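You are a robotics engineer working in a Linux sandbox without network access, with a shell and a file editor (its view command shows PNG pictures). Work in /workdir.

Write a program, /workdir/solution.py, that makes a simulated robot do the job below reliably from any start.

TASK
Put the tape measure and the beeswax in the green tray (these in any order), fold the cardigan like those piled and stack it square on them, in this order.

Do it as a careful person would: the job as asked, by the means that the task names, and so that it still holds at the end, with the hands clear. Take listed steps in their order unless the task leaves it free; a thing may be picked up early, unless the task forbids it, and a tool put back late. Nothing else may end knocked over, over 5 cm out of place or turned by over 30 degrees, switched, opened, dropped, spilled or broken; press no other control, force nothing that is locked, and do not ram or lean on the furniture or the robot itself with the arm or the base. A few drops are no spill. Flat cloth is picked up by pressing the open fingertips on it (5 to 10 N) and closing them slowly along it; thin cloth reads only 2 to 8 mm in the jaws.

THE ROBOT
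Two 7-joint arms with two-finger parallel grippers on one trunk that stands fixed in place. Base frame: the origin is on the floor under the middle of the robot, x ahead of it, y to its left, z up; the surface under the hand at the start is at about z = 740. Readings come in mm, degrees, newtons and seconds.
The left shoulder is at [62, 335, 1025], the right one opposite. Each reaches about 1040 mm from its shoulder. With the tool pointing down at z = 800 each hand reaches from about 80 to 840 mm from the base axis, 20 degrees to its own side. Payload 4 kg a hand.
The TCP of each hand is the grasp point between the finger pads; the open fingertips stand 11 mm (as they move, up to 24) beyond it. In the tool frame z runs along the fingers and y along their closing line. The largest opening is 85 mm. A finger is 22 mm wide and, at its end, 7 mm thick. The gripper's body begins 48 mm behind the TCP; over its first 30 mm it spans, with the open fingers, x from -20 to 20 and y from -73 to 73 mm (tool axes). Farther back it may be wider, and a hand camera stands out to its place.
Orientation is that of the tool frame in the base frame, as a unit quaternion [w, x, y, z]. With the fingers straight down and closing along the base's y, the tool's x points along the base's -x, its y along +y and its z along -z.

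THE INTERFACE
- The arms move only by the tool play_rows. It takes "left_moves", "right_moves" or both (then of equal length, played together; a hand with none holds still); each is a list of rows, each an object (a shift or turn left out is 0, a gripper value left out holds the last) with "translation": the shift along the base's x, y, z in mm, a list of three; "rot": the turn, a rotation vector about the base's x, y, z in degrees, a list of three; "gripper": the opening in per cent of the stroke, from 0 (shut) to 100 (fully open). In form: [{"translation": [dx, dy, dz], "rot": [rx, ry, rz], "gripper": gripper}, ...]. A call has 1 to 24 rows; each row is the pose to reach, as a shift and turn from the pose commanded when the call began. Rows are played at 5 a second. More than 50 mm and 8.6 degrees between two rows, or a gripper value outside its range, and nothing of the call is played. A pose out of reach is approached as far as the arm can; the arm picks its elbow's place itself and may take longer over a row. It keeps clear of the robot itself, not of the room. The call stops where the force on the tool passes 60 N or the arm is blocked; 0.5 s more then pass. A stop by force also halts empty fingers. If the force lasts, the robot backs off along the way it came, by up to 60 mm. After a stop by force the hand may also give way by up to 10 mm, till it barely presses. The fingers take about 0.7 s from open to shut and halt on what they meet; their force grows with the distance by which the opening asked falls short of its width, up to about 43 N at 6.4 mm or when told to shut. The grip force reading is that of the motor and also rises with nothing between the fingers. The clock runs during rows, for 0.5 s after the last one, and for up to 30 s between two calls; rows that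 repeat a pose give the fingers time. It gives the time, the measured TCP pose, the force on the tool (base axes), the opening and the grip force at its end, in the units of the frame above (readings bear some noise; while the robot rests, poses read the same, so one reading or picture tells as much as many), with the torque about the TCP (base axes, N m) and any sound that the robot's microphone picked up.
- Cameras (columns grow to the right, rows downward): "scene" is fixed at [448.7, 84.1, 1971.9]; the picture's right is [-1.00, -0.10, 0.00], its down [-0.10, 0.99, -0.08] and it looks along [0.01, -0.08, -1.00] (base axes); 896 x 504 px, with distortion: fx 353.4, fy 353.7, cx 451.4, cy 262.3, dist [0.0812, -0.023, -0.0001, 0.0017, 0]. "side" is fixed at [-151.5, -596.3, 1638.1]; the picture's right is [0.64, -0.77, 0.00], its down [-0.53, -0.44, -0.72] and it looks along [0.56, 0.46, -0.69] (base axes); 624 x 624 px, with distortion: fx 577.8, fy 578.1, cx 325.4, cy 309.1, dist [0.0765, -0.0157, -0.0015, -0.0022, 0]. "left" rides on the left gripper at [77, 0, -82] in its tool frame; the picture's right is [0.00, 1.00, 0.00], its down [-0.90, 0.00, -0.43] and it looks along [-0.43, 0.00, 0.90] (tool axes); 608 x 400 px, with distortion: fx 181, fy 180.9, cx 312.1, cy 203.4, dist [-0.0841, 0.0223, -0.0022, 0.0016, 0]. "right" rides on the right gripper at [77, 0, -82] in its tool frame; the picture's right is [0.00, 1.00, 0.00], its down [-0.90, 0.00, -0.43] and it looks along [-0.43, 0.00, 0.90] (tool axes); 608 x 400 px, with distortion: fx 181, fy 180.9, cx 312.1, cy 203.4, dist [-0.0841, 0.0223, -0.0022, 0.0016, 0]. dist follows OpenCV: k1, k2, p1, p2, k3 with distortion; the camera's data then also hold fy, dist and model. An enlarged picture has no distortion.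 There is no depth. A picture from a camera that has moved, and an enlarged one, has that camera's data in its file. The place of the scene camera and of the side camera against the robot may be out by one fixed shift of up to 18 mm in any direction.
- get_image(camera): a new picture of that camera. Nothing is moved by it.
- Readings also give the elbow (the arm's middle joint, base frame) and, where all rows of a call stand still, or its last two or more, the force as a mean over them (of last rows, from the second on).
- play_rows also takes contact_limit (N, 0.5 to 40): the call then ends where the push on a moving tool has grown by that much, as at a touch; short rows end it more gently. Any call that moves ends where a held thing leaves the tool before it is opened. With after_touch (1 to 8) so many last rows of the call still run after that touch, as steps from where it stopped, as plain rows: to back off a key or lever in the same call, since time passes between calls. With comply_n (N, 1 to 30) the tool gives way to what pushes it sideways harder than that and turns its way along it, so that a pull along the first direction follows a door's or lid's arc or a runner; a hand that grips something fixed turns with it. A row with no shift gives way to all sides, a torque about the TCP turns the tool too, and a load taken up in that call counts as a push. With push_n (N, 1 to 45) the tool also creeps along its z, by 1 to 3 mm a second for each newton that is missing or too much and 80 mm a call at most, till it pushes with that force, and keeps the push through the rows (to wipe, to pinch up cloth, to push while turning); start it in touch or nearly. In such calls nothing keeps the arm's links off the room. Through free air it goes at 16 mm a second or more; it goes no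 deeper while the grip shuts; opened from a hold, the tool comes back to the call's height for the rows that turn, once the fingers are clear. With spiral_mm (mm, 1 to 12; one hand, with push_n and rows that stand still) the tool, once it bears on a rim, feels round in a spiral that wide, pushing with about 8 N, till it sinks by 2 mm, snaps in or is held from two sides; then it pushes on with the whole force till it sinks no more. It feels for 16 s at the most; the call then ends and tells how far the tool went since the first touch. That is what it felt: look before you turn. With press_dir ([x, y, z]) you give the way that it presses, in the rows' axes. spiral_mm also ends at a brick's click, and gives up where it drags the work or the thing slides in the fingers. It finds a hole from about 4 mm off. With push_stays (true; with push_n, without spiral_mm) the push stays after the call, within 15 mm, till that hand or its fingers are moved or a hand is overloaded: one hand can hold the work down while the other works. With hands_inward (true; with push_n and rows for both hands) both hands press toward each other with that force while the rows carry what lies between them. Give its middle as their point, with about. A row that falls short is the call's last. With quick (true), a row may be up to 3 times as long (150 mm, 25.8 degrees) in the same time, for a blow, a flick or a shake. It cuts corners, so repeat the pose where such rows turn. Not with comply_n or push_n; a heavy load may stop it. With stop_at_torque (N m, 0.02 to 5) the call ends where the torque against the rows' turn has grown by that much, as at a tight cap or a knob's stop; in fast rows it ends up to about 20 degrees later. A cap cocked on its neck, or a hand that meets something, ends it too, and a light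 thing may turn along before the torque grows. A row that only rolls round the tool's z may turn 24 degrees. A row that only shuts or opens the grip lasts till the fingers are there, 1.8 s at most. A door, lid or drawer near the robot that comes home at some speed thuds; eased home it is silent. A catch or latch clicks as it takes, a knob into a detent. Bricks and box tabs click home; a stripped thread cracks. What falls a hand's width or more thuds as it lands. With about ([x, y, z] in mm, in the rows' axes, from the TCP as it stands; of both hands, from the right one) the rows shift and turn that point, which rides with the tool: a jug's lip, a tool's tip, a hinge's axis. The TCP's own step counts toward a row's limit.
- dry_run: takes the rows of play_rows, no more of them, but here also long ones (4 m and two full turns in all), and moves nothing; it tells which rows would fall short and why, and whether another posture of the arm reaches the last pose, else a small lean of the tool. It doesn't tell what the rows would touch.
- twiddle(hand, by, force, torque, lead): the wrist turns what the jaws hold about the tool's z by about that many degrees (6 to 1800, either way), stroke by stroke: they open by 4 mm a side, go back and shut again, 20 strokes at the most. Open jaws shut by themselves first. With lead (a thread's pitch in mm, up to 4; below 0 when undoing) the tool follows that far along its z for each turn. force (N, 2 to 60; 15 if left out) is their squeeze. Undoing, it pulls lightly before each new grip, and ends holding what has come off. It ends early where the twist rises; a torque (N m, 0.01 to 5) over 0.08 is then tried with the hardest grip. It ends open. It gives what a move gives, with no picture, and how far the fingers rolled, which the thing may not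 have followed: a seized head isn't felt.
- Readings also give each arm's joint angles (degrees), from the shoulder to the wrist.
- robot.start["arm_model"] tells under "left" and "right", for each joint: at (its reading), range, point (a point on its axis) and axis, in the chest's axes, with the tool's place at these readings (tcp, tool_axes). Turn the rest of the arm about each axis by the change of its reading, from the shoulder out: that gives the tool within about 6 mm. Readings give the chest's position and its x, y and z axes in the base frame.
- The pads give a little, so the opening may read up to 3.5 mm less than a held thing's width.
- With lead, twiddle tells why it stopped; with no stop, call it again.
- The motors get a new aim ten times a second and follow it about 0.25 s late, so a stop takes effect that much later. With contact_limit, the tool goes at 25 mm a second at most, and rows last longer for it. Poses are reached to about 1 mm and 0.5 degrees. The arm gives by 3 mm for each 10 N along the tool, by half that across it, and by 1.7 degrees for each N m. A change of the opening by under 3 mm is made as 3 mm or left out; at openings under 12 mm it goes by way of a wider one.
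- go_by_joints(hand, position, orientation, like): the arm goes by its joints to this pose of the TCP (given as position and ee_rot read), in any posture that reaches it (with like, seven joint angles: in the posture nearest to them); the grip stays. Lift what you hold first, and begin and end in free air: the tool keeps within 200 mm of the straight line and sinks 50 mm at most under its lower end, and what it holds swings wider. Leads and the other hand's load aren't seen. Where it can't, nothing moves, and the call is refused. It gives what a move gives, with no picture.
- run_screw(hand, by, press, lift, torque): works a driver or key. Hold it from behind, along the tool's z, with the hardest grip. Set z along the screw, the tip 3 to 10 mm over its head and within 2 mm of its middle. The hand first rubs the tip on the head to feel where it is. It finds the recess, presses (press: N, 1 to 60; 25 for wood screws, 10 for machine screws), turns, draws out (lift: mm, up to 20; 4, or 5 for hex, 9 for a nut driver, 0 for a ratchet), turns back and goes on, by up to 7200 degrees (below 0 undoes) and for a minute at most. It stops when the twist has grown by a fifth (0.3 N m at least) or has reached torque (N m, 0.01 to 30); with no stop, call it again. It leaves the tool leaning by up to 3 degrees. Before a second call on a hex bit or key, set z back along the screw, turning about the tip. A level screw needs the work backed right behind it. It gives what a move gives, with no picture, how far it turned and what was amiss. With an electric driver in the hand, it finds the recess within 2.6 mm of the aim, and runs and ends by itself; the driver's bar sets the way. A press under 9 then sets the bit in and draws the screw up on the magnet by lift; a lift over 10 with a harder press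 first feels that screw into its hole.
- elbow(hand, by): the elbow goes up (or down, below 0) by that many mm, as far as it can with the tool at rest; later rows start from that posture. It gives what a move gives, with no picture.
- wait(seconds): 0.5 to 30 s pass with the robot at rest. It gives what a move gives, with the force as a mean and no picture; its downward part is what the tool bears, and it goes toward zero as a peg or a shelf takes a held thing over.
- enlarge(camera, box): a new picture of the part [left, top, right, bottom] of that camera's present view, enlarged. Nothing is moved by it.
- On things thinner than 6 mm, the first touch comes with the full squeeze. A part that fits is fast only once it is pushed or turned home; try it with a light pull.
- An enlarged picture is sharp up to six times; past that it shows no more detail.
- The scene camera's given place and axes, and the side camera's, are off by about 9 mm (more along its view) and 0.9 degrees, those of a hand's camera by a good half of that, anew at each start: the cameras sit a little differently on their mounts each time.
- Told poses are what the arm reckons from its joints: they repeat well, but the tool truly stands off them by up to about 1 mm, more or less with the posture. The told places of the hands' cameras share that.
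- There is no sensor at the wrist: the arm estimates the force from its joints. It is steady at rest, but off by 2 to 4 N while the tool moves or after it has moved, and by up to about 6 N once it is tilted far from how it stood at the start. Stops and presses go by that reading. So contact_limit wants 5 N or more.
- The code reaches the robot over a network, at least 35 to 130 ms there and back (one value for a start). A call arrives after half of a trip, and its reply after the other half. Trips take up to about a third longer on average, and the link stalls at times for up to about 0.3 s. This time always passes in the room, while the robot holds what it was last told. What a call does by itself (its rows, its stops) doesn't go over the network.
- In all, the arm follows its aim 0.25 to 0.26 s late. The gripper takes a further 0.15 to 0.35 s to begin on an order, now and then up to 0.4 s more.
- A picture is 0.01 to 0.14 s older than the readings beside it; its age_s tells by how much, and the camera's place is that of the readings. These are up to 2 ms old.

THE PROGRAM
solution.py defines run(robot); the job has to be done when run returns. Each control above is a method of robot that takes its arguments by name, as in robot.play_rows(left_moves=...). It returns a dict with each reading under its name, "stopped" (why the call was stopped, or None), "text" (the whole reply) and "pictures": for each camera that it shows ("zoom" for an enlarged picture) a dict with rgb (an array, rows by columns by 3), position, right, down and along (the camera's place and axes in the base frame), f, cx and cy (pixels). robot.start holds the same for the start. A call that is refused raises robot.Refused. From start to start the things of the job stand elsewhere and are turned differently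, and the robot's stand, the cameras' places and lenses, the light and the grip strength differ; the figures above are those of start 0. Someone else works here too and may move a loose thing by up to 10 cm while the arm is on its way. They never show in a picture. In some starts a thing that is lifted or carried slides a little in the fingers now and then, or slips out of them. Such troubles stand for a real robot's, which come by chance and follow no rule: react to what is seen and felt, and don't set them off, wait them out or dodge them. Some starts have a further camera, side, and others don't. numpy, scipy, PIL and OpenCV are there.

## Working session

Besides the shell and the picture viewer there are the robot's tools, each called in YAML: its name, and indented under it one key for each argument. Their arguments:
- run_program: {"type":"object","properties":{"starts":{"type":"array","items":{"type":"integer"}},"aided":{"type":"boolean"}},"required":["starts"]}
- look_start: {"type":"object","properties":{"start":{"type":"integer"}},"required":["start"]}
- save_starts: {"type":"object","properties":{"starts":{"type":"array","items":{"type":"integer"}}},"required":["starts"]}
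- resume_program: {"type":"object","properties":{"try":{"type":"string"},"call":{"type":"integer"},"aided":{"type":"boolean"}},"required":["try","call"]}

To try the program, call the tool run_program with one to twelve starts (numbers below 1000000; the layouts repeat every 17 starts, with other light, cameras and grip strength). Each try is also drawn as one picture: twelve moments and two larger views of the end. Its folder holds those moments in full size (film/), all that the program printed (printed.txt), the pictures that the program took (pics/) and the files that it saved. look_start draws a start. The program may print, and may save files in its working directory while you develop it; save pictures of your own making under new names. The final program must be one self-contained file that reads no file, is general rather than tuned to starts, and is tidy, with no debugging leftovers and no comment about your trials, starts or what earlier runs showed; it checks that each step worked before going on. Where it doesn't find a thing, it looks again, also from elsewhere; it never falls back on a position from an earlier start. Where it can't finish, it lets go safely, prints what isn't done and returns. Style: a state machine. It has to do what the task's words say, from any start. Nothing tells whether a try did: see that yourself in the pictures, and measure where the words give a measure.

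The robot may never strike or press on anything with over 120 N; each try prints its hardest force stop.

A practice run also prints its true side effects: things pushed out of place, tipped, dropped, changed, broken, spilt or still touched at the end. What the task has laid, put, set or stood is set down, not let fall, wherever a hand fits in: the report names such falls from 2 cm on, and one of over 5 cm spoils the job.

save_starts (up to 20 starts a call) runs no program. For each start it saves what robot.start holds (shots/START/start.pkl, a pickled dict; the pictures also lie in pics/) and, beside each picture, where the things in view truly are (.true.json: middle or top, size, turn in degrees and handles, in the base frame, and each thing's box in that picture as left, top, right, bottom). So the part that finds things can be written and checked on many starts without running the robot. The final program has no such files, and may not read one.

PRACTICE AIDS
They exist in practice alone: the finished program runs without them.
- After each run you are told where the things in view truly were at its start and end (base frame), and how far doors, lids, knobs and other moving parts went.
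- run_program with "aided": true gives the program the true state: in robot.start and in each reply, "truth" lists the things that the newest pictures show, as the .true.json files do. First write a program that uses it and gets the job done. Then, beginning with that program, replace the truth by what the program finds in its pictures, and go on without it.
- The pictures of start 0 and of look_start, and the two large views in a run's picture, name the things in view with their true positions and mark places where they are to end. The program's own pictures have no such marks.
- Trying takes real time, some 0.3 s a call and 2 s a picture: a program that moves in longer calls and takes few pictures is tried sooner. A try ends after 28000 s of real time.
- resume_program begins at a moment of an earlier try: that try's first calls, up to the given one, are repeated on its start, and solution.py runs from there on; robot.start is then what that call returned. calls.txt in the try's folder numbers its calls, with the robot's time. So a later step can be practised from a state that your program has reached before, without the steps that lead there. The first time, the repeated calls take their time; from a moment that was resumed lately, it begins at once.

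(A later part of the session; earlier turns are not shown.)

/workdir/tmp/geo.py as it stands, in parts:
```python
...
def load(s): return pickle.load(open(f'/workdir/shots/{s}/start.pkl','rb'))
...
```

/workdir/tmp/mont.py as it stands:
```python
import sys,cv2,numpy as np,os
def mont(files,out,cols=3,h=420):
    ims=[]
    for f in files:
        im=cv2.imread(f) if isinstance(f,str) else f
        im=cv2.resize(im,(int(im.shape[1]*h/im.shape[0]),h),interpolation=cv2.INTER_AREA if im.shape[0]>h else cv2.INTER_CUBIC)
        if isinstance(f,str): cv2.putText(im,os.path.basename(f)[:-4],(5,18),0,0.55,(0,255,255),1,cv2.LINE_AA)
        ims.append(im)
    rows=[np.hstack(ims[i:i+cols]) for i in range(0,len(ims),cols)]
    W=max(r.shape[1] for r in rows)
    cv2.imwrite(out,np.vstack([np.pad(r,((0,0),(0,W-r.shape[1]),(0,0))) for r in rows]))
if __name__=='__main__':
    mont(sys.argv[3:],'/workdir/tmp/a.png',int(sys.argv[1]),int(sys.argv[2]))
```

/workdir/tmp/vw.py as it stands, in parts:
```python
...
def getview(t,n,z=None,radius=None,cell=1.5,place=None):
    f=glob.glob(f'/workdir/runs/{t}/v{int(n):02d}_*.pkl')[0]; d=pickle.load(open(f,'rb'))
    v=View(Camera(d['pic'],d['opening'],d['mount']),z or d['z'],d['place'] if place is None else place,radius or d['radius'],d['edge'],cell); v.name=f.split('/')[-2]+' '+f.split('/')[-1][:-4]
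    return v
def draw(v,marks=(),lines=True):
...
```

```bash
cd /workdir && sed -n '/STATE fold_sides/,$p' runs/029_start8/log.txt | cut -c1-220 | head -120
```

```text
STATE fold_sides call 84 t 118.2 real 617
    play t=119.9 n=1  | l [ 596.   38. 1000.] miss 3 F[-0. -1. -1.] w21.2 gf0
  view v30_fold_sides left [597.2 -17.  740. ] 744.0
  EDGES L 141 174 180 180 183 192 192 R 125 148 148 146 136 146 146 len -3 362
  FOLD left [328.  170.2] [68. 40.] frame [417.2 -67.    0. ]
    play t=122.2 n=8  | l [747.  95. 749.] miss 2 F[-2. -1. -0.] w34.0 gf0
    play t=124.8 n=10 ('push_n', 7.5)  | l [734.  91. 745.] miss 6 F[ 1. -1.  7.] w2.7 gf20
    play t=127.8 n=12  | l [482. -27. 750.] miss 6 F[-0.  1.  3.] w2.7 gf20
    play t=129.0 n=1  | l [482. -27. 749.] miss 2 F[0. 0. 2.] w24.8 gf0
    play t=130.2 n=3  | l [499. -47. 819.] miss 0 F[-1. -1. -1.] w24.8 gf0
STATE fold_sides call 91 t 130.2 real 767
    play t=132.5 n=8  | l [ 596.   40. 1000.] miss 1 F[-3.  0.  0.] w24.8 gf0
  view v31_fold_sides left [597.2 -17.  740. ] 744.0
  EDGES L 137 171 174 152 153 146 140 R 124 148 148 148 136 147 147 len -3 362
  FOLD left [112.  157.5] [104.   10.5] frame [417.2 -67.    0. ]
    play t=135.8 n=13  | l [530.  90. 748.] miss 1 F[-1.  1. -1.] w41.7 gf0
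    play t=138.4 n=10 ('push_n', 7.5)  | l [532.  73. 746.] miss 3 F[0. 2. 8.] w7.7 gf3
    play t=140.7 n=8  | l [520. -58. 752.] miss 5 F[ 0. -0.  2.] w7.7 gf3
  view v32_held left [577.2 -67.  740. ] 754.0
  FURTHER -7.0
    play t=142.1 n=1  | l [519. -58. 751.] miss 1 F[-0. -0.  1.] w25.2 gf0
    play t=143.3 n=3  | l [468. -67. 822.] miss 1 F[-1.  1.  1.] w25.2 gf0
STATE fold_sides call 99 t 143.3 real 929
    play t=146.1 n=11  | l [ 598.   39. 1000.] miss 1 F[-0. -1. -0.] w25.2 gf0
  view v33_fold_sides left [597.2 -17.  740. ] 744.0
  EDGES L 78 77 74 75 77 105 102 R 125 143 143 143 134 144 144 len -3 358
  FOLD left [304.5 115. ] [304.5  55. ] frame [417.2 -67.    0. ]
    play t=149.5 n=13  | l [728.  48. 748.] miss 0 F[-1.  0.  1.] w36.4 gf0
    play t=152.1 n=10 ('push_n', 8.601226454491504)  | l [731.  34. 744.] miss 5 F[-1.  2.  8.] w2.0 gf20
    play t=154.1 n=7  | l [720. -13. 751.] miss 5 F[-0.  2.  3.] w2.0 gf20
    play t=155.3 n=1  | l [721. -12. 750.] miss 1 F[0. 2. 4.] w24.8 gf0
    play t=157.2 n=3  | l [670. -22. 818.] miss 2 F[ 0. -1.  1.] w24.8 gf0
STATE fold_sides call 106 t 157.2 real 1075
    play t=160.0 n=11  | l [ 598.   39. 1001.] miss 1 F[-0.  0. -0.] w24.8 gf0
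  view v34_fold_sides left [597.2 -17.  740. ] 744.0
  EDGES L 77 77 74 77 77 75 84 R 124 148 148 148 135 147 147 len -3 357
STATE fold_sides call 108 t 160.0 real 1080
    play t=162.8 n=6  | r [ 597. -176. 1000.] miss 2 F[0. 2. 0.] w20.7 gf0 | l [451. 222. 961.] miss 1 F[-1.  0.  1.] w24.8 gf0
  view v35_fold_sides right [ 597.2 -117.   740. ] 744.0
  EDGES L 79 77 76 77 77 76 85 R 128 176 193 196 195 181 150 len -3 357
  FOLD right [ 314.5 -157.9] [ 68. -40.] frame [417.2 -67.    0. ]
    play t=165.2 n=8  | r [ 731. -225.  748.] miss 1 F[1. 3. 1.] w34.0 gf0
    play t=167.8 n=10 ('push_n', 8.592077639136463)  | r [ 720. -225.  744.] miss 5 F[ 1. -0.  8.] w2.4 gf20
    play t=171.4 n=11  | r [ 483. -106.  750.] miss 7 F[-0.  0.  1.] w2.4 gf20
    play t=172.6 n=1  | r [ 482. -106.  750.] miss 0 F[-1.  0.  0.] w25.2 gf0
    play t=173.9 n=3  | r [499. -85. 821.] miss 1 F[-1. -0.  1.] w25.7 gf0
STATE fold_sides call 115 t 173.9 real 1247
    play t=176.1 n=8  | r [ 597. -175.  999.] miss 1 F[-0.  1.  0.] w25.7 gf0
  view v36_fold_sides right [ 597.2 -117.   740. ] 744.0
  EDGES L 79 77 76 77 77 76 85 R 123 174 193 134 135 127 115 len -3 358
  FOLD right [ 112. -174.] [104.   6.] frame [417.2 -67.    0. ]
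    play t=179.4 n=13  | r [ 529. -241.  748.] miss 0 F[-1.  1.  1.] w42.3 gf0
    play t=182.0 n=10 ('push_n', 8.294184058159418)  | r [ 530. -224.  745.] miss 3 F[-1. -2.  8.] w3.6 gf20
    play t=184.4 n=9  | r [521. -60. 755.] miss 2 F[-0. -1.  7.] w3.6 gf20
  view v37_held right [577.2 -67.  740. ] 754.0
  FURTHER -4.0
    play t=186.6 n=1  | r [521. -61. 757.] miss 2 F[-2. -0.  2.] w24.5 gf0
    play t=187.8 n=3  | r [469. -51. 822.] miss 5 F[-1.  1. -1.] w24.5 gf0
STATE fold_sides call 123 t 187.8 real 1472
    play t=190.8 n=12  | r [ 598. -173. 1000.] miss 1 F[0. 1. 0.] w24.5 gf0
  view v38_fold_sides right [ 597.2 -117.   740. ] 744.0
  EDGES L 80 79 77 79 77 76 85 R 80 80 79 82 87 88 91 len -3 360
STATE fold_in_half call 125 t 190.8 real 1481
    play t=192.1 n=2  | r [ 597. -123. 1000.] miss 1 F[-1.  1.  2.] w24.5 gf0 | l [449. 274. 960.] miss 1 F[-0.  1. -0.] w24.8 gf0
  view v39_fold_in_half right [597.2 -67.  740. ] 744.0
  EDGES L 78 78 75 76 76 75 84 R 81 81 80 83 88 89 92 len -3 358
    play t=195.3 n=9  | l [439.  -5. 753.] miss 1 F[-1. -1. -1.] w42.0 gf0 | r [ 443. -132.  752.] miss 1 F[-1.  2.  2.] w42.8 gf0
    play t=197.9 n=10 ('push_n', 8.48319206229058)  | l [457. -13. 748.] miss 7 F[-3. -1. 10.] w4.1 gf20 | r [ 461. -125.  748.] miss 5 F[-4.  1.  9.] w8.3 gf2
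    play t=199.3 n=1  | l [438. -12. 755.] miss 5 F[-2. -1. -0.] w4.1 gf20 | r [ 438. -125.  756.] miss 4 F[-0.  1.  1.] w4.1 gf15
    play t=202.9 n=15  | l [483.  -8. 884.] miss 1 F[-3. -0. -3.] w4.1 gf20 | r [ 484. -131.  884.] miss 1 F[-2. -0.  1.] w4.1 gf16
  view v40_fold_in_half left [610.  -69.7 740. ] 744.0
    play t=205.4 n=8  | l [586.  -8. 758.] miss 0 F[-3. -0. -2.] w4.1 gf20 | r [ 585. -130.  759.] miss 1 F[-2.  0. -1.] w4.1 gf15
    play t=206.6 n=1  | l [586.  -8. 758.] miss 0 F[-3. -0. -3.] w20.7 gf0 | r [ 585. -130.  759.] miss 0 F[-2.  1. -0.] w21.2 gf0
    play t=207.8 n=3  | l [616.  27. 836.] miss 1 F[-2. -0. -2.] w20.7 gf0 | r [ 615. -166.  835.] miss 1 F[-2.  1.  1.] w21.2 gf0
STATE stack call 135 t 207.8 real 1855
    play t=210.8 n=8  | l [725. 343. 979.] miss 2 F[-0.  1.  0.] w20.7 gf0
  view v41_stack left [725.9 287.2 790. ] 790.0
    play t=212.8 n=3  | l [627. 345. 951.] miss 2 F[-0. -0. -2.] w20.7 gf0
  view v42_stack left [626.7 286.4   0. ] 790.0
    play t=214.4 n=3  | l [742. 343. 950.] miss 0 F[-1. -1. -1.] w20.7 gf0
  view v43_stack left [741.7 286.4   0. ] 790.0
    play t=217.0 n=9  | l [533. -13. 941.] miss 1 F[-0.  2.  0.] w20.7 gf0 | r [ 449. -410.  959.] miss 1 F[-1.  0.  0.] w21.2 gf0
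  view v44_stack left [532.5 -69.5   0. ] 750.0
    play t=219.7 n=10  | l [595. -11. 752.] miss 1 F[-2.  1. -0.] w55.9 gf0 | r [ 595. -128.  752.] miss 1 F[-0.  2.  2.] w55.9 gf0
    play t=222.8 n=10 ('push_n', 8.48488517073161)  | l [572. -16. 751.] miss 3 F[-0.  1.  7.] w8.3 gf20 | r [ 571. -121.  750.] miss 6 F[-1.  1. 10.] w8.3 gf9
    play t=224.2 n=4  | l [526. -12. 806.] miss 7 F[ 0. -1. -1.] w8.0 gf19 | r [ 530. -126.  806.] miss 6 F[-2.  1.  1.] w6.5 gf5
  view v45_stack left [571.5 -68.4   0. ] 744.0
  view v46_stack right [571.5 -68.4   0. ] 744.0
    play t=226.4 n=7  | l [482. -13. 959.] miss 1 F[-2. -1. -2.] w8.0 gf19 | r [ 481. -124.  961.] miss 1 F[-1.  1. -0.] w6.5 gf5
    play t=229.8 n=13  | l [656. 348. 945.] miss 1 F[-0.  0. -1.] w8.0 gf19 | r [657. 237. 944.] miss 1 F[-2.  0.  1.] w6.0 gf5
    play t=232.6 n=11  | l [784. 348. 805.] miss 4 F[-5.  1.  6.] w8.0 gf19 | r [783. 239. 808.] miss 7 F[-5.  2.  8.] w6.5 gf5
    play t=234.3 n=6  | l [807. 350. 802.] miss 3 F[-1.  1.  2.] w56.4 gf0 | r [808. 237. 808.] miss 1 F[-3.  1.  8.] w58.5 gf0
    play t=235.9 n=3  | l [807. 385. 901.] miss 1 F[-2.  0.  0.] w55.9 gf0 | r [807. 200. 901.] miss 7 F[-1.  2.  2.] w56.4 gf0
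STATE check_stack call 153 t 235.9 real 2248
    play t=239.6 n=11  | l [738. 341. 979.] miss 1 F[-1. -1. -1.] w55.9 gf0 | r [ 450. -149.  961.] miss 1 F[-2.  0.  0.] w56.4 gf0
  view v47_check_stack left [738.2 284.4   0. ] 806.6
STATE put_away call 155 t 239.6 real 2255
    play t=242.4 n=10  | r [ 716. -478.  979.] miss 1 F[-2.  1. -1.] w56.4 gf0
  view v48_put_away right [ 715.7 -419.8    0. ] 764.0
    play t=243.3 n=1  | r [ 716. -476.  981.] miss 1 F[-1.  2.  2.] w56.4 gf0
  view v49_put_away right [ 715.7 -419.8    0. ] 752.0
  tray [ 715.7 -419.8    0. ] 6.7
STATE put_away call 159 t 243.3 real 2262
    play t=244.2 n=1  | r [ 716. -477.  980.] miss 1 F[-0.  1.  2.] w56.4 gf0
  view v50_put_away right [ 715.7 -419.8    0. ] 764.0
    play t=245.2 n=1  | r [ 714. -477.  980.] miss 1 F[0. 1. 2.] w56.4 gf0
  view v51_put_away right [ 715.4 -419.9    0. ] 752.0
  tray [ 715.4 -419.9    0. ] 6.7
    play t=248.7 n=13  | l [508. 305. 900.] miss 0 F[ 1. -0. -1.] w55.9 gf0
TRUTH {'name': 'grey cardigan', 'centre': [728.0, 296.0, 809.0], 'corners': [[666.0, 373.0, 800.0], [658.0, 205.0, 810.0], [810.0, 195.0, 792.0], [811.0, 378.0, 808.0]], 'top_z': 837.0, 'own_corners': [[770.0, 325.0, 813
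TRUTH {'name': 'folded cardigan', 'centre': [740.0, 284.0, 778.0], 'size': [184.0, 183.0, 26.0], 'yaw': -89.0, 'tilt': 0, 'foot_top_z': [766.0, 791.0]}
TRUTH {'name': 'folded cardigan', 'centre': [746.0, 292.0, 753.0], 'size': [184.0, 183.0, 26.0], 'yaw': -91.0, 'tilt': 0, 'foot_top_z': [739.0, 767.0]}
END call 166 t 257.6 real 2284
```

```bash
cd /workdir && cat > tmp/mid.py <<'E'
exec(open('/workdir/tmp/vw.py').read().split("if __name__")[0])
import re
ims=[]; H=300
for d in sorted(x for a in sys.argv[1:] for x in glob.glob(f'/workdir/runs/{a}_*')):
    t=d.split('/')[-1]; fs=sorted(glob.glob(f'{d}/v*_fold_in_half.pkl'))
    if len(fs)<2: continue
    n=int(fs[-1].split('/')[-1][1:3])
    P=pickle.load(open(fs[-1],'rb'))['place']
    v=getview(t+'/',n-1,750,140,280/H,P+[105,0,0]); v.name=t; ims.append(draw(v,lines=False))
    v=getview(t+'/',n,750,140,280/H,P-[60,0,0]); v.name=''; ims.append(draw(v,lines=False))
    fs=sorted(glob.glob(f'{d}/v*_stack.pkl')); fs=[f for f in fs if 'check' not in f]
    v=getview(t+'/',fs[3].split('/')[-1][1:3],756,140,280/H,P-[60,0,0]); v.name=''; ims.append(draw(v,lines=False))
mont(ims,'/workdir/tmp/a.png',6,H)
E
python3 tmp/mid.py 029
```

```text
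(no output)
```

View /workdir/tmp/a.png

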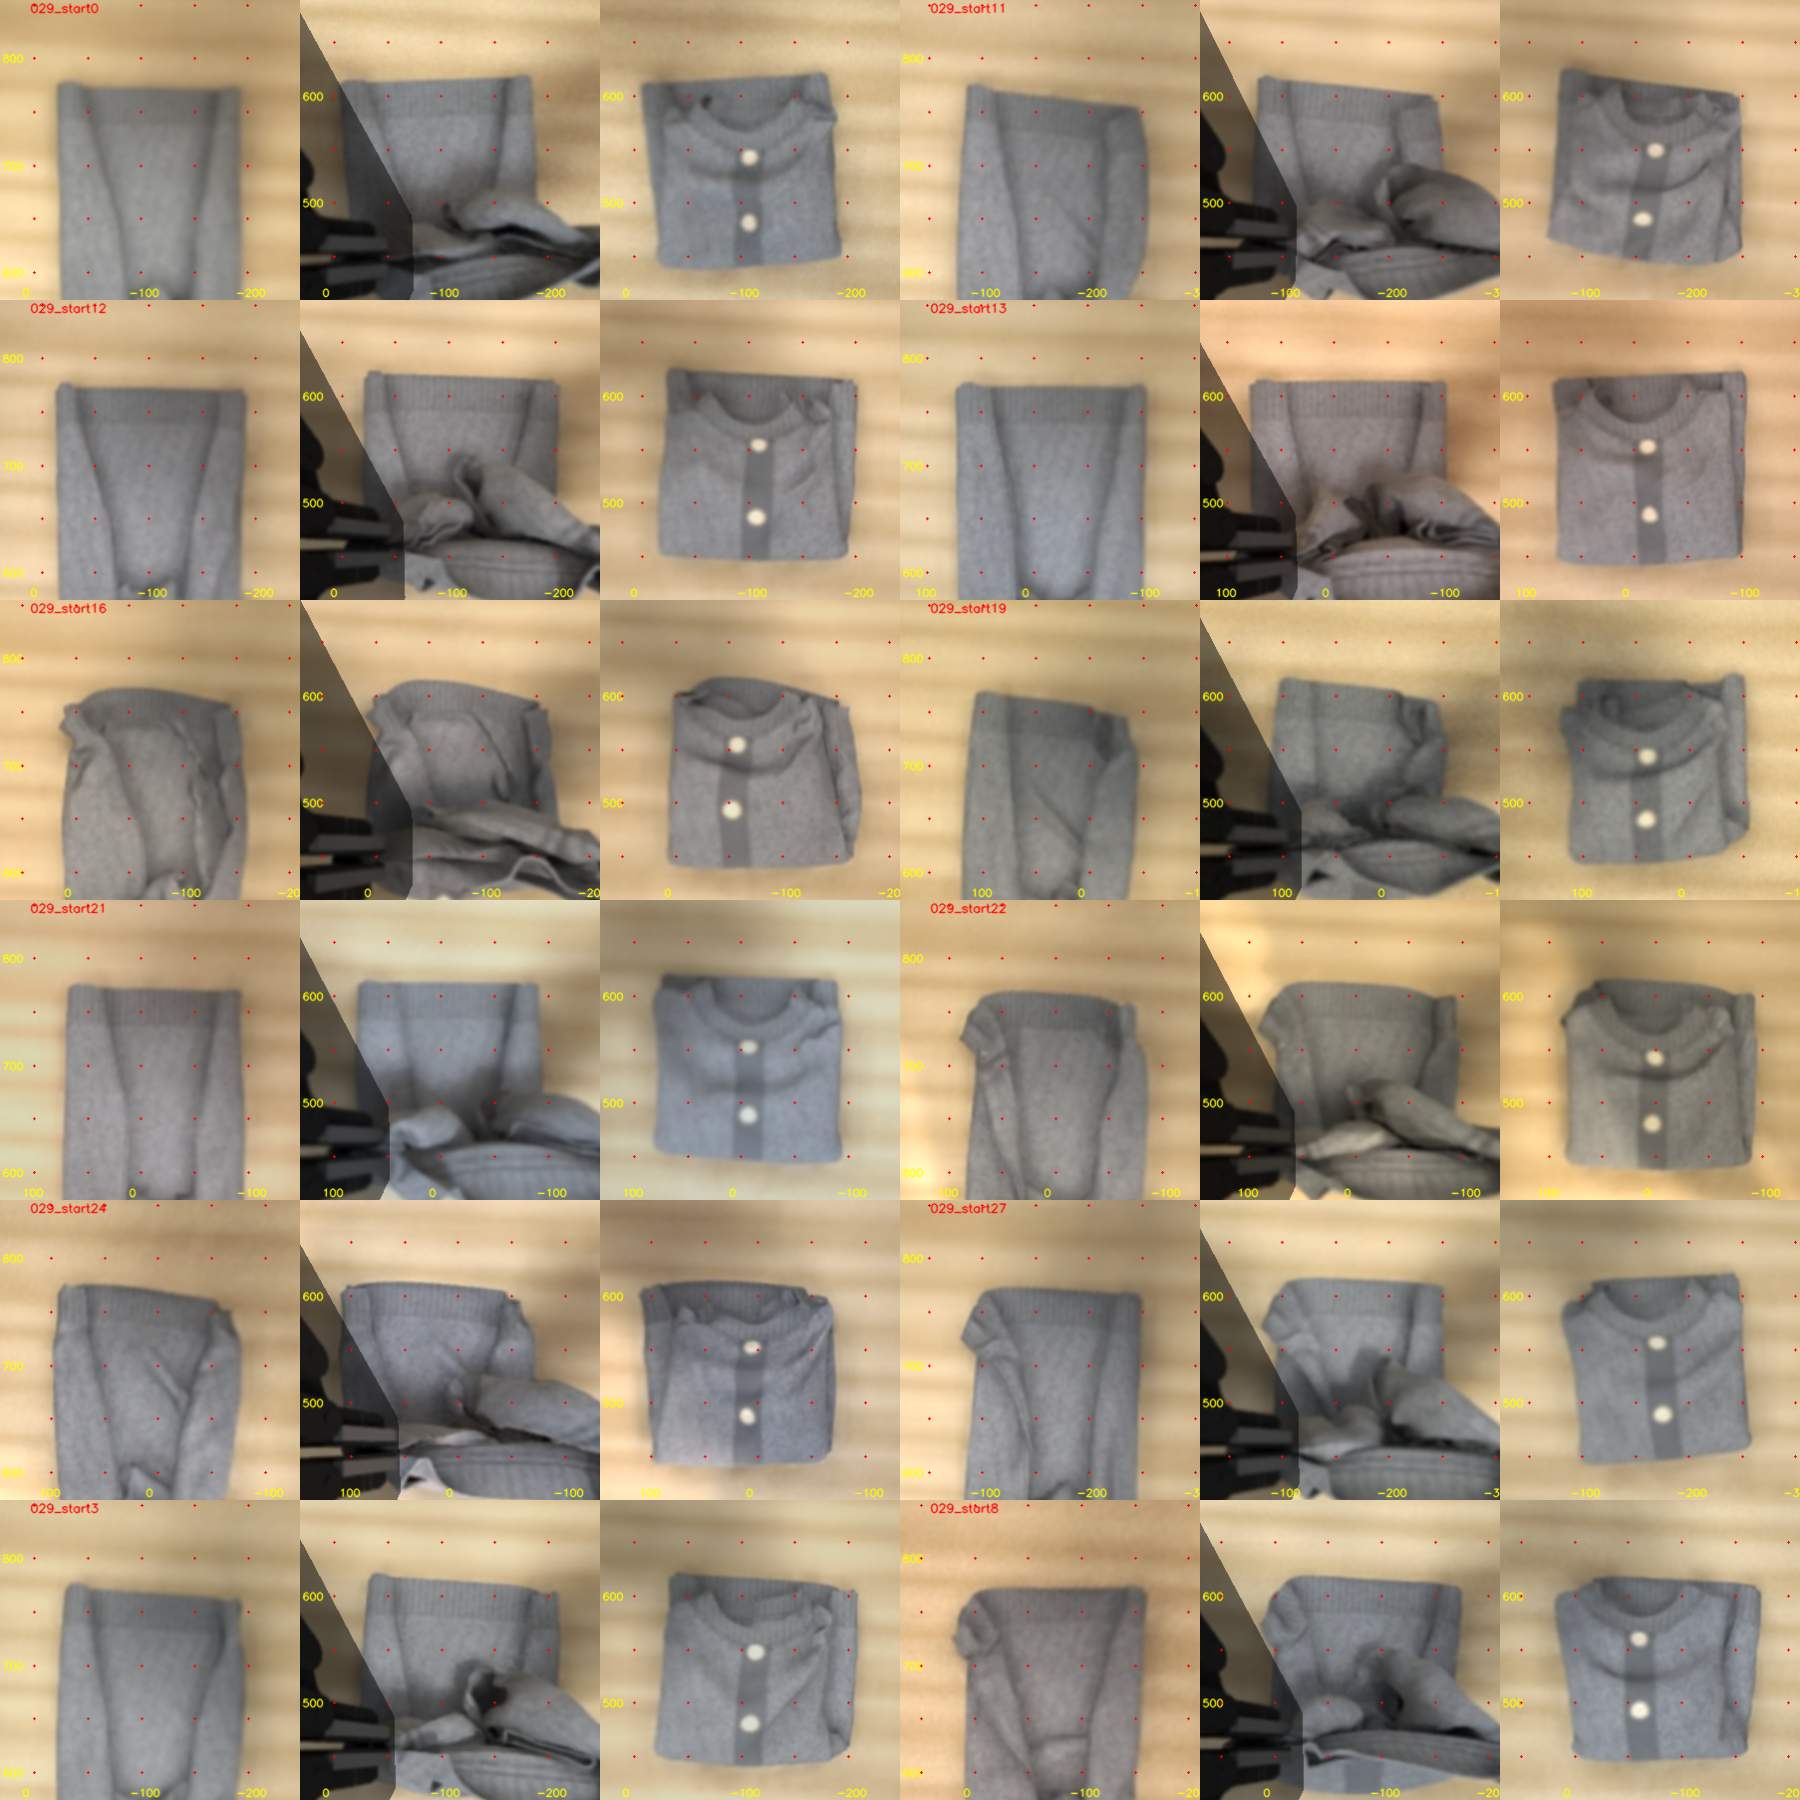

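```bash
cd /workdir && sed -n '/STATE turn_over/,/STATE fold_in_half/p' runs/029_start16/log.txt | cut -c1-330 | head -110
```

```text
STATE turn_over call 76 t 94.8 real 344
    play t=97.3 n=9  | r [601. -97. 979.] miss 1 F[-0. -1.  1.] w50.8 gf0
  view v28_turn_over right [601.1 -38.5   0. ] 744.0
    play t=98.3 n=2  | r [ 599. -145. 1000.] miss 1 F[-1.  0. -0.] w50.8 gf0
  view v29_turn_over right [599.2 -88.5   0. ] 744.0
    play t=101.0 n=6  | l [ 600.   70. 1001.] miss 2 F[-1. -1. -1.] w85.2 gf0 | r [ 451. -328.  959.] miss 2 F[-0.  1.  2.] w50.8 gf0
  view v30_turn_over left [599.2  11.5   0. ] 744.0
    play t=104.2 n=9  | l [429.  81. 752.] miss 1 F[-0.  0.  3.] w34.4 gf0 | r [ 460. -193.  752.] miss 2 F[1. 2. 1.] w34.0 gf0
    play t=107.0 n=10 ('push_n', 10.056479349762768)  | l [441.  73. 747.] miss 7 F[-2.  0. 12.] w2.0 gf42 | r [ 471. -182.  746.] miss 7 F[-4. -2. 11.] w2.0 gf43
    play t=109.2 n=7  | l [502.  80. 946.] miss 4 F[ 0. -1.  2.] w1.6 gf42 | r [ 529. -176.  946.] miss 4 F[-1.  2.  0.] w2.0 gf42
    play t=114.4 n=20  | l [ 661. -265. 1079.] miss 0 F[ 1. -0.  1.] w1.6 gf42 | r [ 403. -265. 1079.] miss 0 F[ 0.  1. -1.] w1.6 gf42
    play t=122.6 n=19  | l [661.  77. 755.] miss 1 F[-2. -1.  1.] w1.6 gf41 | r [404.  77. 754.] miss 0 F[-1. -0. -0.] w1.6 gf42
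    play t=124.4 n=6  | l [666.  90. 754.] miss 1 F[-2. -2. -0.] w34.4 gf0 | r [398.  90. 754.] miss 1 F[0. 0. 0.] w33.6 gf0
    play t=125.5 n=3  | l [701.  90. 853.] miss 0 F[-1. -1.  1.] w34.4 gf0 | r [363.  89. 855.] miss 1 F[-1. -0. -2.] w33.6 gf0
STATE turn_over call 91 t 140.3 real 821
    play t=141.8 n=5  | r [ 532. -118.  981.] miss 1 F[-1. -0. -0.] w33.6 gf0
  view v31_turn_over right [532.1 -61.1   0. ] 744.0
    play t=142.9 n=2  | r [ 526. -174. 1000.] miss 0 F[1. 0. 0.] w33.6 gf0
  view v32_turn_over right [ 526.1 -116.6    0. ] 744.0
    play t=145.7 n=7  | l [525.  42. 999.] miss 2 F[-2. -1.  1.] w34.4 gf0 | r [ 450. -357.  959.] miss 1 F[-0.  2.  2.] w33.6 gf0
  view v33_turn_over left [526.1 -16.6   0. ] 744.0
    play t=150.5 n=17  | l [390.  79. 752.] miss 2 F[-2. -1.  2.] w34.4 gf0 | r [665.  77. 753.] miss 1 F[-1.  0.  0.] w33.6 gf0
    play t=153.0 n=10 ('push_n', 9.716157771879576)  | l [399.  68. 747.] miss 6 F[-4.  3. 10.] w2.0 gf42 | r [663.  65. 745.] miss 9 F[-0.  0.  9.] w2.0 gf42
    play t=156.2 n=9  | l [399.   8. 945.] miss 5 F[-1. -1.  1.] w2.0 gf42 | r [662.   3. 942.] miss 9 F[ 0.  1. -0.] w2.0 gf42
    play t=161.9 n=21  | l [ 781.   71. 1062.] miss 0 F[2. 0. 2.] w2.0 gf42 | r [ 781. -193. 1061.] miss 1 F[-2.  2. -3.] w2.0 gf42
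    play t=166.8 n=18  | l [457.  71. 754.] miss 1 F[1. 0. 2.] w2.0 gf42 | r [ 457. -194.  754.] miss 0 F[-1.  1. -0.] w2.0 gf42
    play t=168.2 n=1  | l [457.  71. 754.] miss 0 F[0. 0. 2.] w21.2 gf0 | r [ 457. -194.  754.] miss 0 F[-1.  1. -0.] w20.8 gf0
    play t=169.3 n=3  | l [426. 106. 831.] miss 1 F[0. 0. 1.] w21.2 gf0 | r [ 426. -229.  831.] miss 1 F[ 0.  1. -0.] w20.8 gf0
STATE check_lay call 106 t 181.3 real 1160
    play t=182.9 n=5  | r [ 592. -168. 1000.] miss 0 F[ 0. -2.  1.] w20.8 gf0
  view v34_check_lay right [ 592.  -111.1  740. ] 744.0
    play t=184.9 n=7  | l [ 591.   45. 1000.] miss 1 F[-2. -1.  2.] w21.2 gf0 | r [ 450. -352.  960.] miss 1 F[ 0. -0.  1.] w20.8 gf0
  view v35_check_lay left [592.  -11.1 740. ] 744.0
STATE fold_sides call 110 t 184.9 real 1167
    play t=185.7 n=1  | l [ 596.   35. 1000.] miss 1 F[-1. -0.  0.] w21.2 gf0
  view v36_fold_sides left [595.8 -22.9 740. ] 744.0
  EDGES L 161 198 216 227 224 222 149 R 127 134 134 134 134 134 101 len -2 358
  FOLD left [313. 194.] [68. 40.] frame [415.8 -72.9   0. ]
    play t=187.9 n=8  | l [729. 119. 749.] miss 1 F[-1. -0.  0.] w34.0 gf0
    play t=190.5 n=10 ('push_n', 7.991690347868692)  | l [717. 118. 744.] miss 5 F[ 1. -2.  8.] w2.8 gf7
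    play t=193.6 n=12  | l [481. -32. 749.] miss 7 F[-2. -0.  1.] w2.8 gf6
    play t=194.9 n=1  | l [481. -32. 750.] miss 1 F[-2. -1.  1.] w24.8 gf0
    play t=196.1 n=3  | l [498. -54. 819.] miss 1 F[-0. -1.  0.] w24.8 gf0
STATE fold_sides call 117 t 196.1 real 1331
    play t=198.4 n=8  | l [ 595.   35. 1000.] miss 1 F[-0.  0.  1.] w24.8 gf0
  view v37_fold_sides left [595.8 -22.9 740. ] 744.0
  EDGES L 159 203 200 150 156 150 149 R 127 134 134 134 133 134 101 len -2 358
  FOLD left [112.  199.5] [104.  -31.5] frame [415.8 -72.9   0. ]
    play t=201.6 n=13  | l [528. 126. 748.] miss 0 F[-3. -2.  1.] w42.0 gf0
    play t=204.7 n=10 ('push_n', 8.086158993774088)  | l [529. 109. 746.] miss 2 F[-2.  3.  8.] w4.0 gf25
    play t=207.4 n=10  | l [ 519. -105.  752.] miss 4 F[-2. -1.  1.] w4.0 gf24
  view v38_held left [575.8 -72.9 740. ] 754.0
  FURTHER 29.0
    play t=208.7 n=3  | l [ 518. -134.  755.] miss 1 F[-1.  0.  2.] w4.0 gf26
    play t=209.8 n=1  | l [ 518. -134.  757.] miss 1 F[-1.  1.  2.] w25.2 gf0
    play t=210.6 n=3  | l [ 518. -134.  756.] miss 87 F[-1.  1.  2.] w25.2 gf0
      TEXT ['left_joint angles: [54.6, 70.7, 16.5, 35.7, -5.2, 82.9, -46.6]', 'left_elbow: [295.1, 9.0, 1162.1]', 'left hand out of reach, approached as far as the arm can: row 1 (row 1: the arm would meet the other arm; short by 23.0 mm and 1.0 degrees)', 'right_joint angles: [-9.1, 14.8, -7.0, 101.8, 1.8, 62.9, 81.4]', 'right_
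PRINT fold_sides: the left hand fell short of [ 468. -144.  827.]
    play t=211.9 n=1  | l [ 518. -134.  756.] miss 0 F[-1.  1.  2.] w47.2 gf0 | r [ 450. -352.  960.] miss 0 F[0. 0. 1.] w42.8 gf0
    play t=213.3 n=4  | l [ 518. -133.  920.] miss 1 F[-1. -1. -1.] w47.2 gf0 | r [ 450. -352.  960.] miss 0 F[0. 1. 0.] w42.8 gf0
STATE fold_sides call 130 t 221.5 real 1589
    play t=224.3 n=7  | l [ 596.   36. 1001.] miss 2 F[-2. -2. -0.] w47.2 gf0
  view v39_fold_sides left [595.8 -22.9 740. ] 744.0
  EDGES L 62 68 74 81 84 89 104 R 127 131 131 130 130 111 101 len -4 357
  FOLD left [334.5 100. ] [334.5  70. ] frame [415.8 -72.9   0. ]
    play t=228.5 n=14  | l [758.  26. 747.] miss 2 F[-1. -1. -0.] w36.0 gf0
    play t=231.1 n=10 ('push_n', 7.5)  | l [762.  11. 745.] miss 4 F[-2.  1.  7.] w2.8 gf42
    play t=233.0 n=6  | l [748.  -4. 750.] miss 6 F[-1.  0.  1.] w2.8 gf42
    play t=234.1 n=1  | l [749.  -3. 751.] miss 1 F[-2.  0.  3.] w24.8 gf0
    play t=236.1 n=3  | l [698. -14. 819.] miss 2 F[-1.  1.  1.] w24.8 gf0
STATE fold_sides call 137 t 236.1 real 1724
    play t=238.8 n=11  | l [ 596.   34. 1000.] miss 0 F[-1. -0.  1.] w24.8 gf0
  view v40_fold_sides left [595.8 -22.9 740. ] 744.0
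  EDGES L 62 68 74 78 83 81 86 R 127 134 133 133 133 132 101 len -4 358
STATE fold_sides call 139 t 238.8 real 1728
    play t=241.4 n=6  | r [ 595. -181. 1000.] miss 1 F[ 0. -0.  2.] w42.8 gf0 | l [451. 217. 960.] miss 1 F[-2. -1.  0.] w24.8 gf0
  view v41_fold_sides right [ 595.8 -122.9  740. ] 744.0
  EDGES L 65 70 76 80 85 82 89 R 126 158 176 182 186 189 190 len -4 358
  FOLD right [ 340.  -169.9] [ 68. -40.] frame [415.8 -72.9   0. ]
    play t=244.4 n=8  | r [ 756. -241.  748.] miss 2 F[ 0. -0.  0.] w34.0 gf0
    play t=247.0 n=10 ('push_n', 7.901552457975103)  | r [ 744. -241.  743.] miss 5 F[ 1. -2.  7.] w2.4 gf41
    play t=249.9 n=12  | r [ 482. -113.  749.] miss 7 F[0. 1. 3.] w2.4 gf42
    play t=251.1 n=1  | r [ 482. -113.  750.] miss 0 F[-0. -1.  0.] w25.2 gf0
    play t=253.0 n=3  | r [498. -92. 819.] miss 1 F[-0.  1.  1.] w25.2 gf0
STATE fold_sides call 146 t 253.0 real 1891
    play t=256.0 n=8  | r [ 597. -180. 1000.] miss 1 F[2. 1. 1.] w25.2 gf0
  view v42_fold_sides right [ 595.8 -122.9  740. ] 744.0
  EDGES L 65 70 74 79 85 80 89 R 126 161 180 140 114 111 102 len -4 358
  FOLD right [ 112. -159.] [104.  -9.] frame [415.8 -72.9   0. ]
    play t=259.4 n=13  | r [ 527. -231.  748.] miss 1 F[ 0. -0.  2.] w42.4 gf0
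    play t=262.0 n=10 ('push_n', 9.100392398822803)  | r [ 529. -215.  745.] miss 4 F[-1. -1.  9.] w2.0 gf14
    play t=264.9 n=8  | r [518. -81. 751.] miss 5 F[1. 1. 2.] w2.0 gf14
  view v43_held right [575.8 -72.9 740. ] 754.0
  FURTHER 45.0
    play t=266.1 n=3  | r [517. -37. 756.] miss 1 F[-0. -1.  0.] w2.0 gf14
    play t=267.4 n=1  | r [517. -38. 756.] miss 0 F[-1. -1.  1.] w25.2 gf0
    play t=268.7 n=3  | r [466. -28. 826.] miss 1 F[ 0. -0.  1.] w25.2 gf0
STATE fold_sides call 155 t 268.7 real 2036
    play t=271.5 n=11  | r [ 596. -179.  999.] miss 1 F[-0.  2.  0.] w25.2 gf0
  view v44_fold_sides right [ 595.8 -122.9  740. ] 744.0
  EDGES L 77 80 82 85 86 82 89 R 62 69 78 84 91 103 105 len -4 358
  FOLD right [ 304.8 -103. ] [304.8 -67. ] frame [415.8 -72.9   0. ]
    play t=274.8 n=13  | r [ 721. -176.  748.] miss 1 F[ 0. -1.  1.] w36.0 gf0
    play t=277.3 n=10 ('push_n', 8.208991802180352)  | r [ 722. -162.  743.] miss 5 F[ 0. -2.  9.] w2.8 gf5
    play t=279.3 n=6  | r [ 718. -139.  750.] miss 7 F[1. 0. 0.] w2.8 gf4
    play t=280.6 n=1  | r [ 718. -139.  750.] miss 0 F[ 1. -0.  1.] w24.8 gf0
    play t=282.0 n=3  | r [ 669. -129.  821.] miss 2 F[-0. -0.  2.] w24.8 gf0
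STATE fold_sides call 162 t 282.0 real 2119
    play t=285.0 n=11  | r [ 595. -180.  999.] miss 1 F[ 0.  0. -0.] w24.8 gf0
  view v45_fold_sides right [ 595.8 -122.9  740. ] 744.0
```

```bash
cd /workdir && python3 tmp/vw.py 029_start16:turn_over 029_start16:check_lay 029_start16:fold_sides h=300 c=6 lines=0
```

```text
(no output)
```

View /workdir/tmp/a.png

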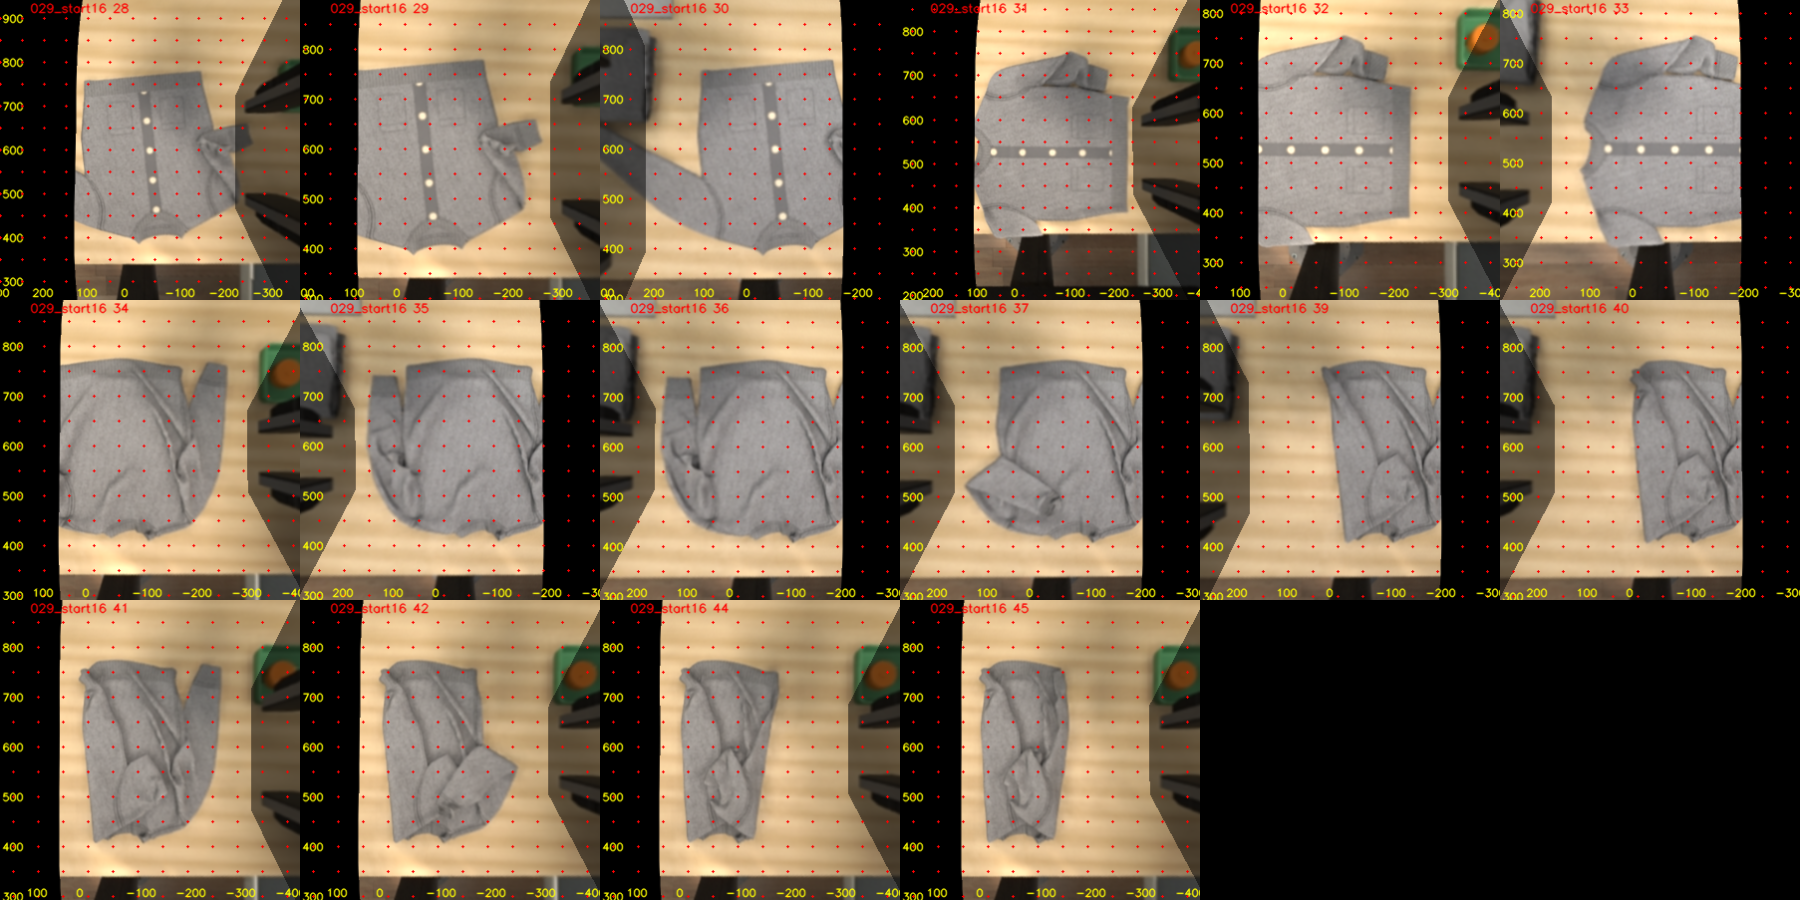

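```bash
cd /workdir && cat tmp/lay.py; cat > tmp/lay2.py <<'E'
exec(open('/workdir/tmp/vw.py').read().split("if __name__")[0])
ims=[]; H=300
def both(t,fs):
    D=[pickle.load(open(f,'rb')) for f in fs]; P=np.mean([d['place'] for d in D],0)
    V=[getview(t+'/',f.split('/')[-1][1:3],None,300,600/H,P) for f in fs]
    for v in V: v.name=t
    a,b=[draw(v,lines=False) for v in V]; a[:,:H//2]=b[:,:H//2]; return a
for d in sorted(x for a in sys.argv[1:] for x in glob.glob(f'/workdir/runs/{a}*')):
    t=d.split('/')[-1]
    ims.append(both(t,sorted(glob.glob(f'{d}/v*_turn_over.pkl'))[-2:]))
    ims.append(both(t,sorted(glob.glob(f'{d}/v*_check_lay.pkl'))[-2:]))
mont(ims,'/workdir/tmp/a.png',6,H)
E
python3 tmp/lay2.py 029
```

```text
"""lay.py RUN [state]: merged two-hand views"""
exec(open('/workdir/tmp/vw.py').read().split("if __name__")[0])
ims=[]; st=sys.argv[2] if len(sys.argv)>2 else 'check_lay'; H=int(sys.argv[3]) if len(sys.argv)>3 else 420
for d in sorted(glob.glob(f'/workdir/runs/{sys.argv[1]}*')):
    t=d.split('/')[-1]; fs=sorted(glob.glob(f'{d}/v*_{st}.pkl'))
    for k in range(0,len(fs)-1,2):
        c=np.mean([pickle.load(open(f,'rb'))['place'] for f in fs[k:k+2]],0)
        a,b=[getview(t+'/',f.split('/')[-1][1:3],None,235,470/H,c) for f in fs[k:k+2]]; a.name=b.name=f'{t} {k//2}'
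        A,B=draw(a,lines=False),draw(b,lines=False); A[:,:H//2]=B[:,:H//2]; ims.append(A)
mont(ims,'/workdir/tmp/c.png',1800//H,H)
```

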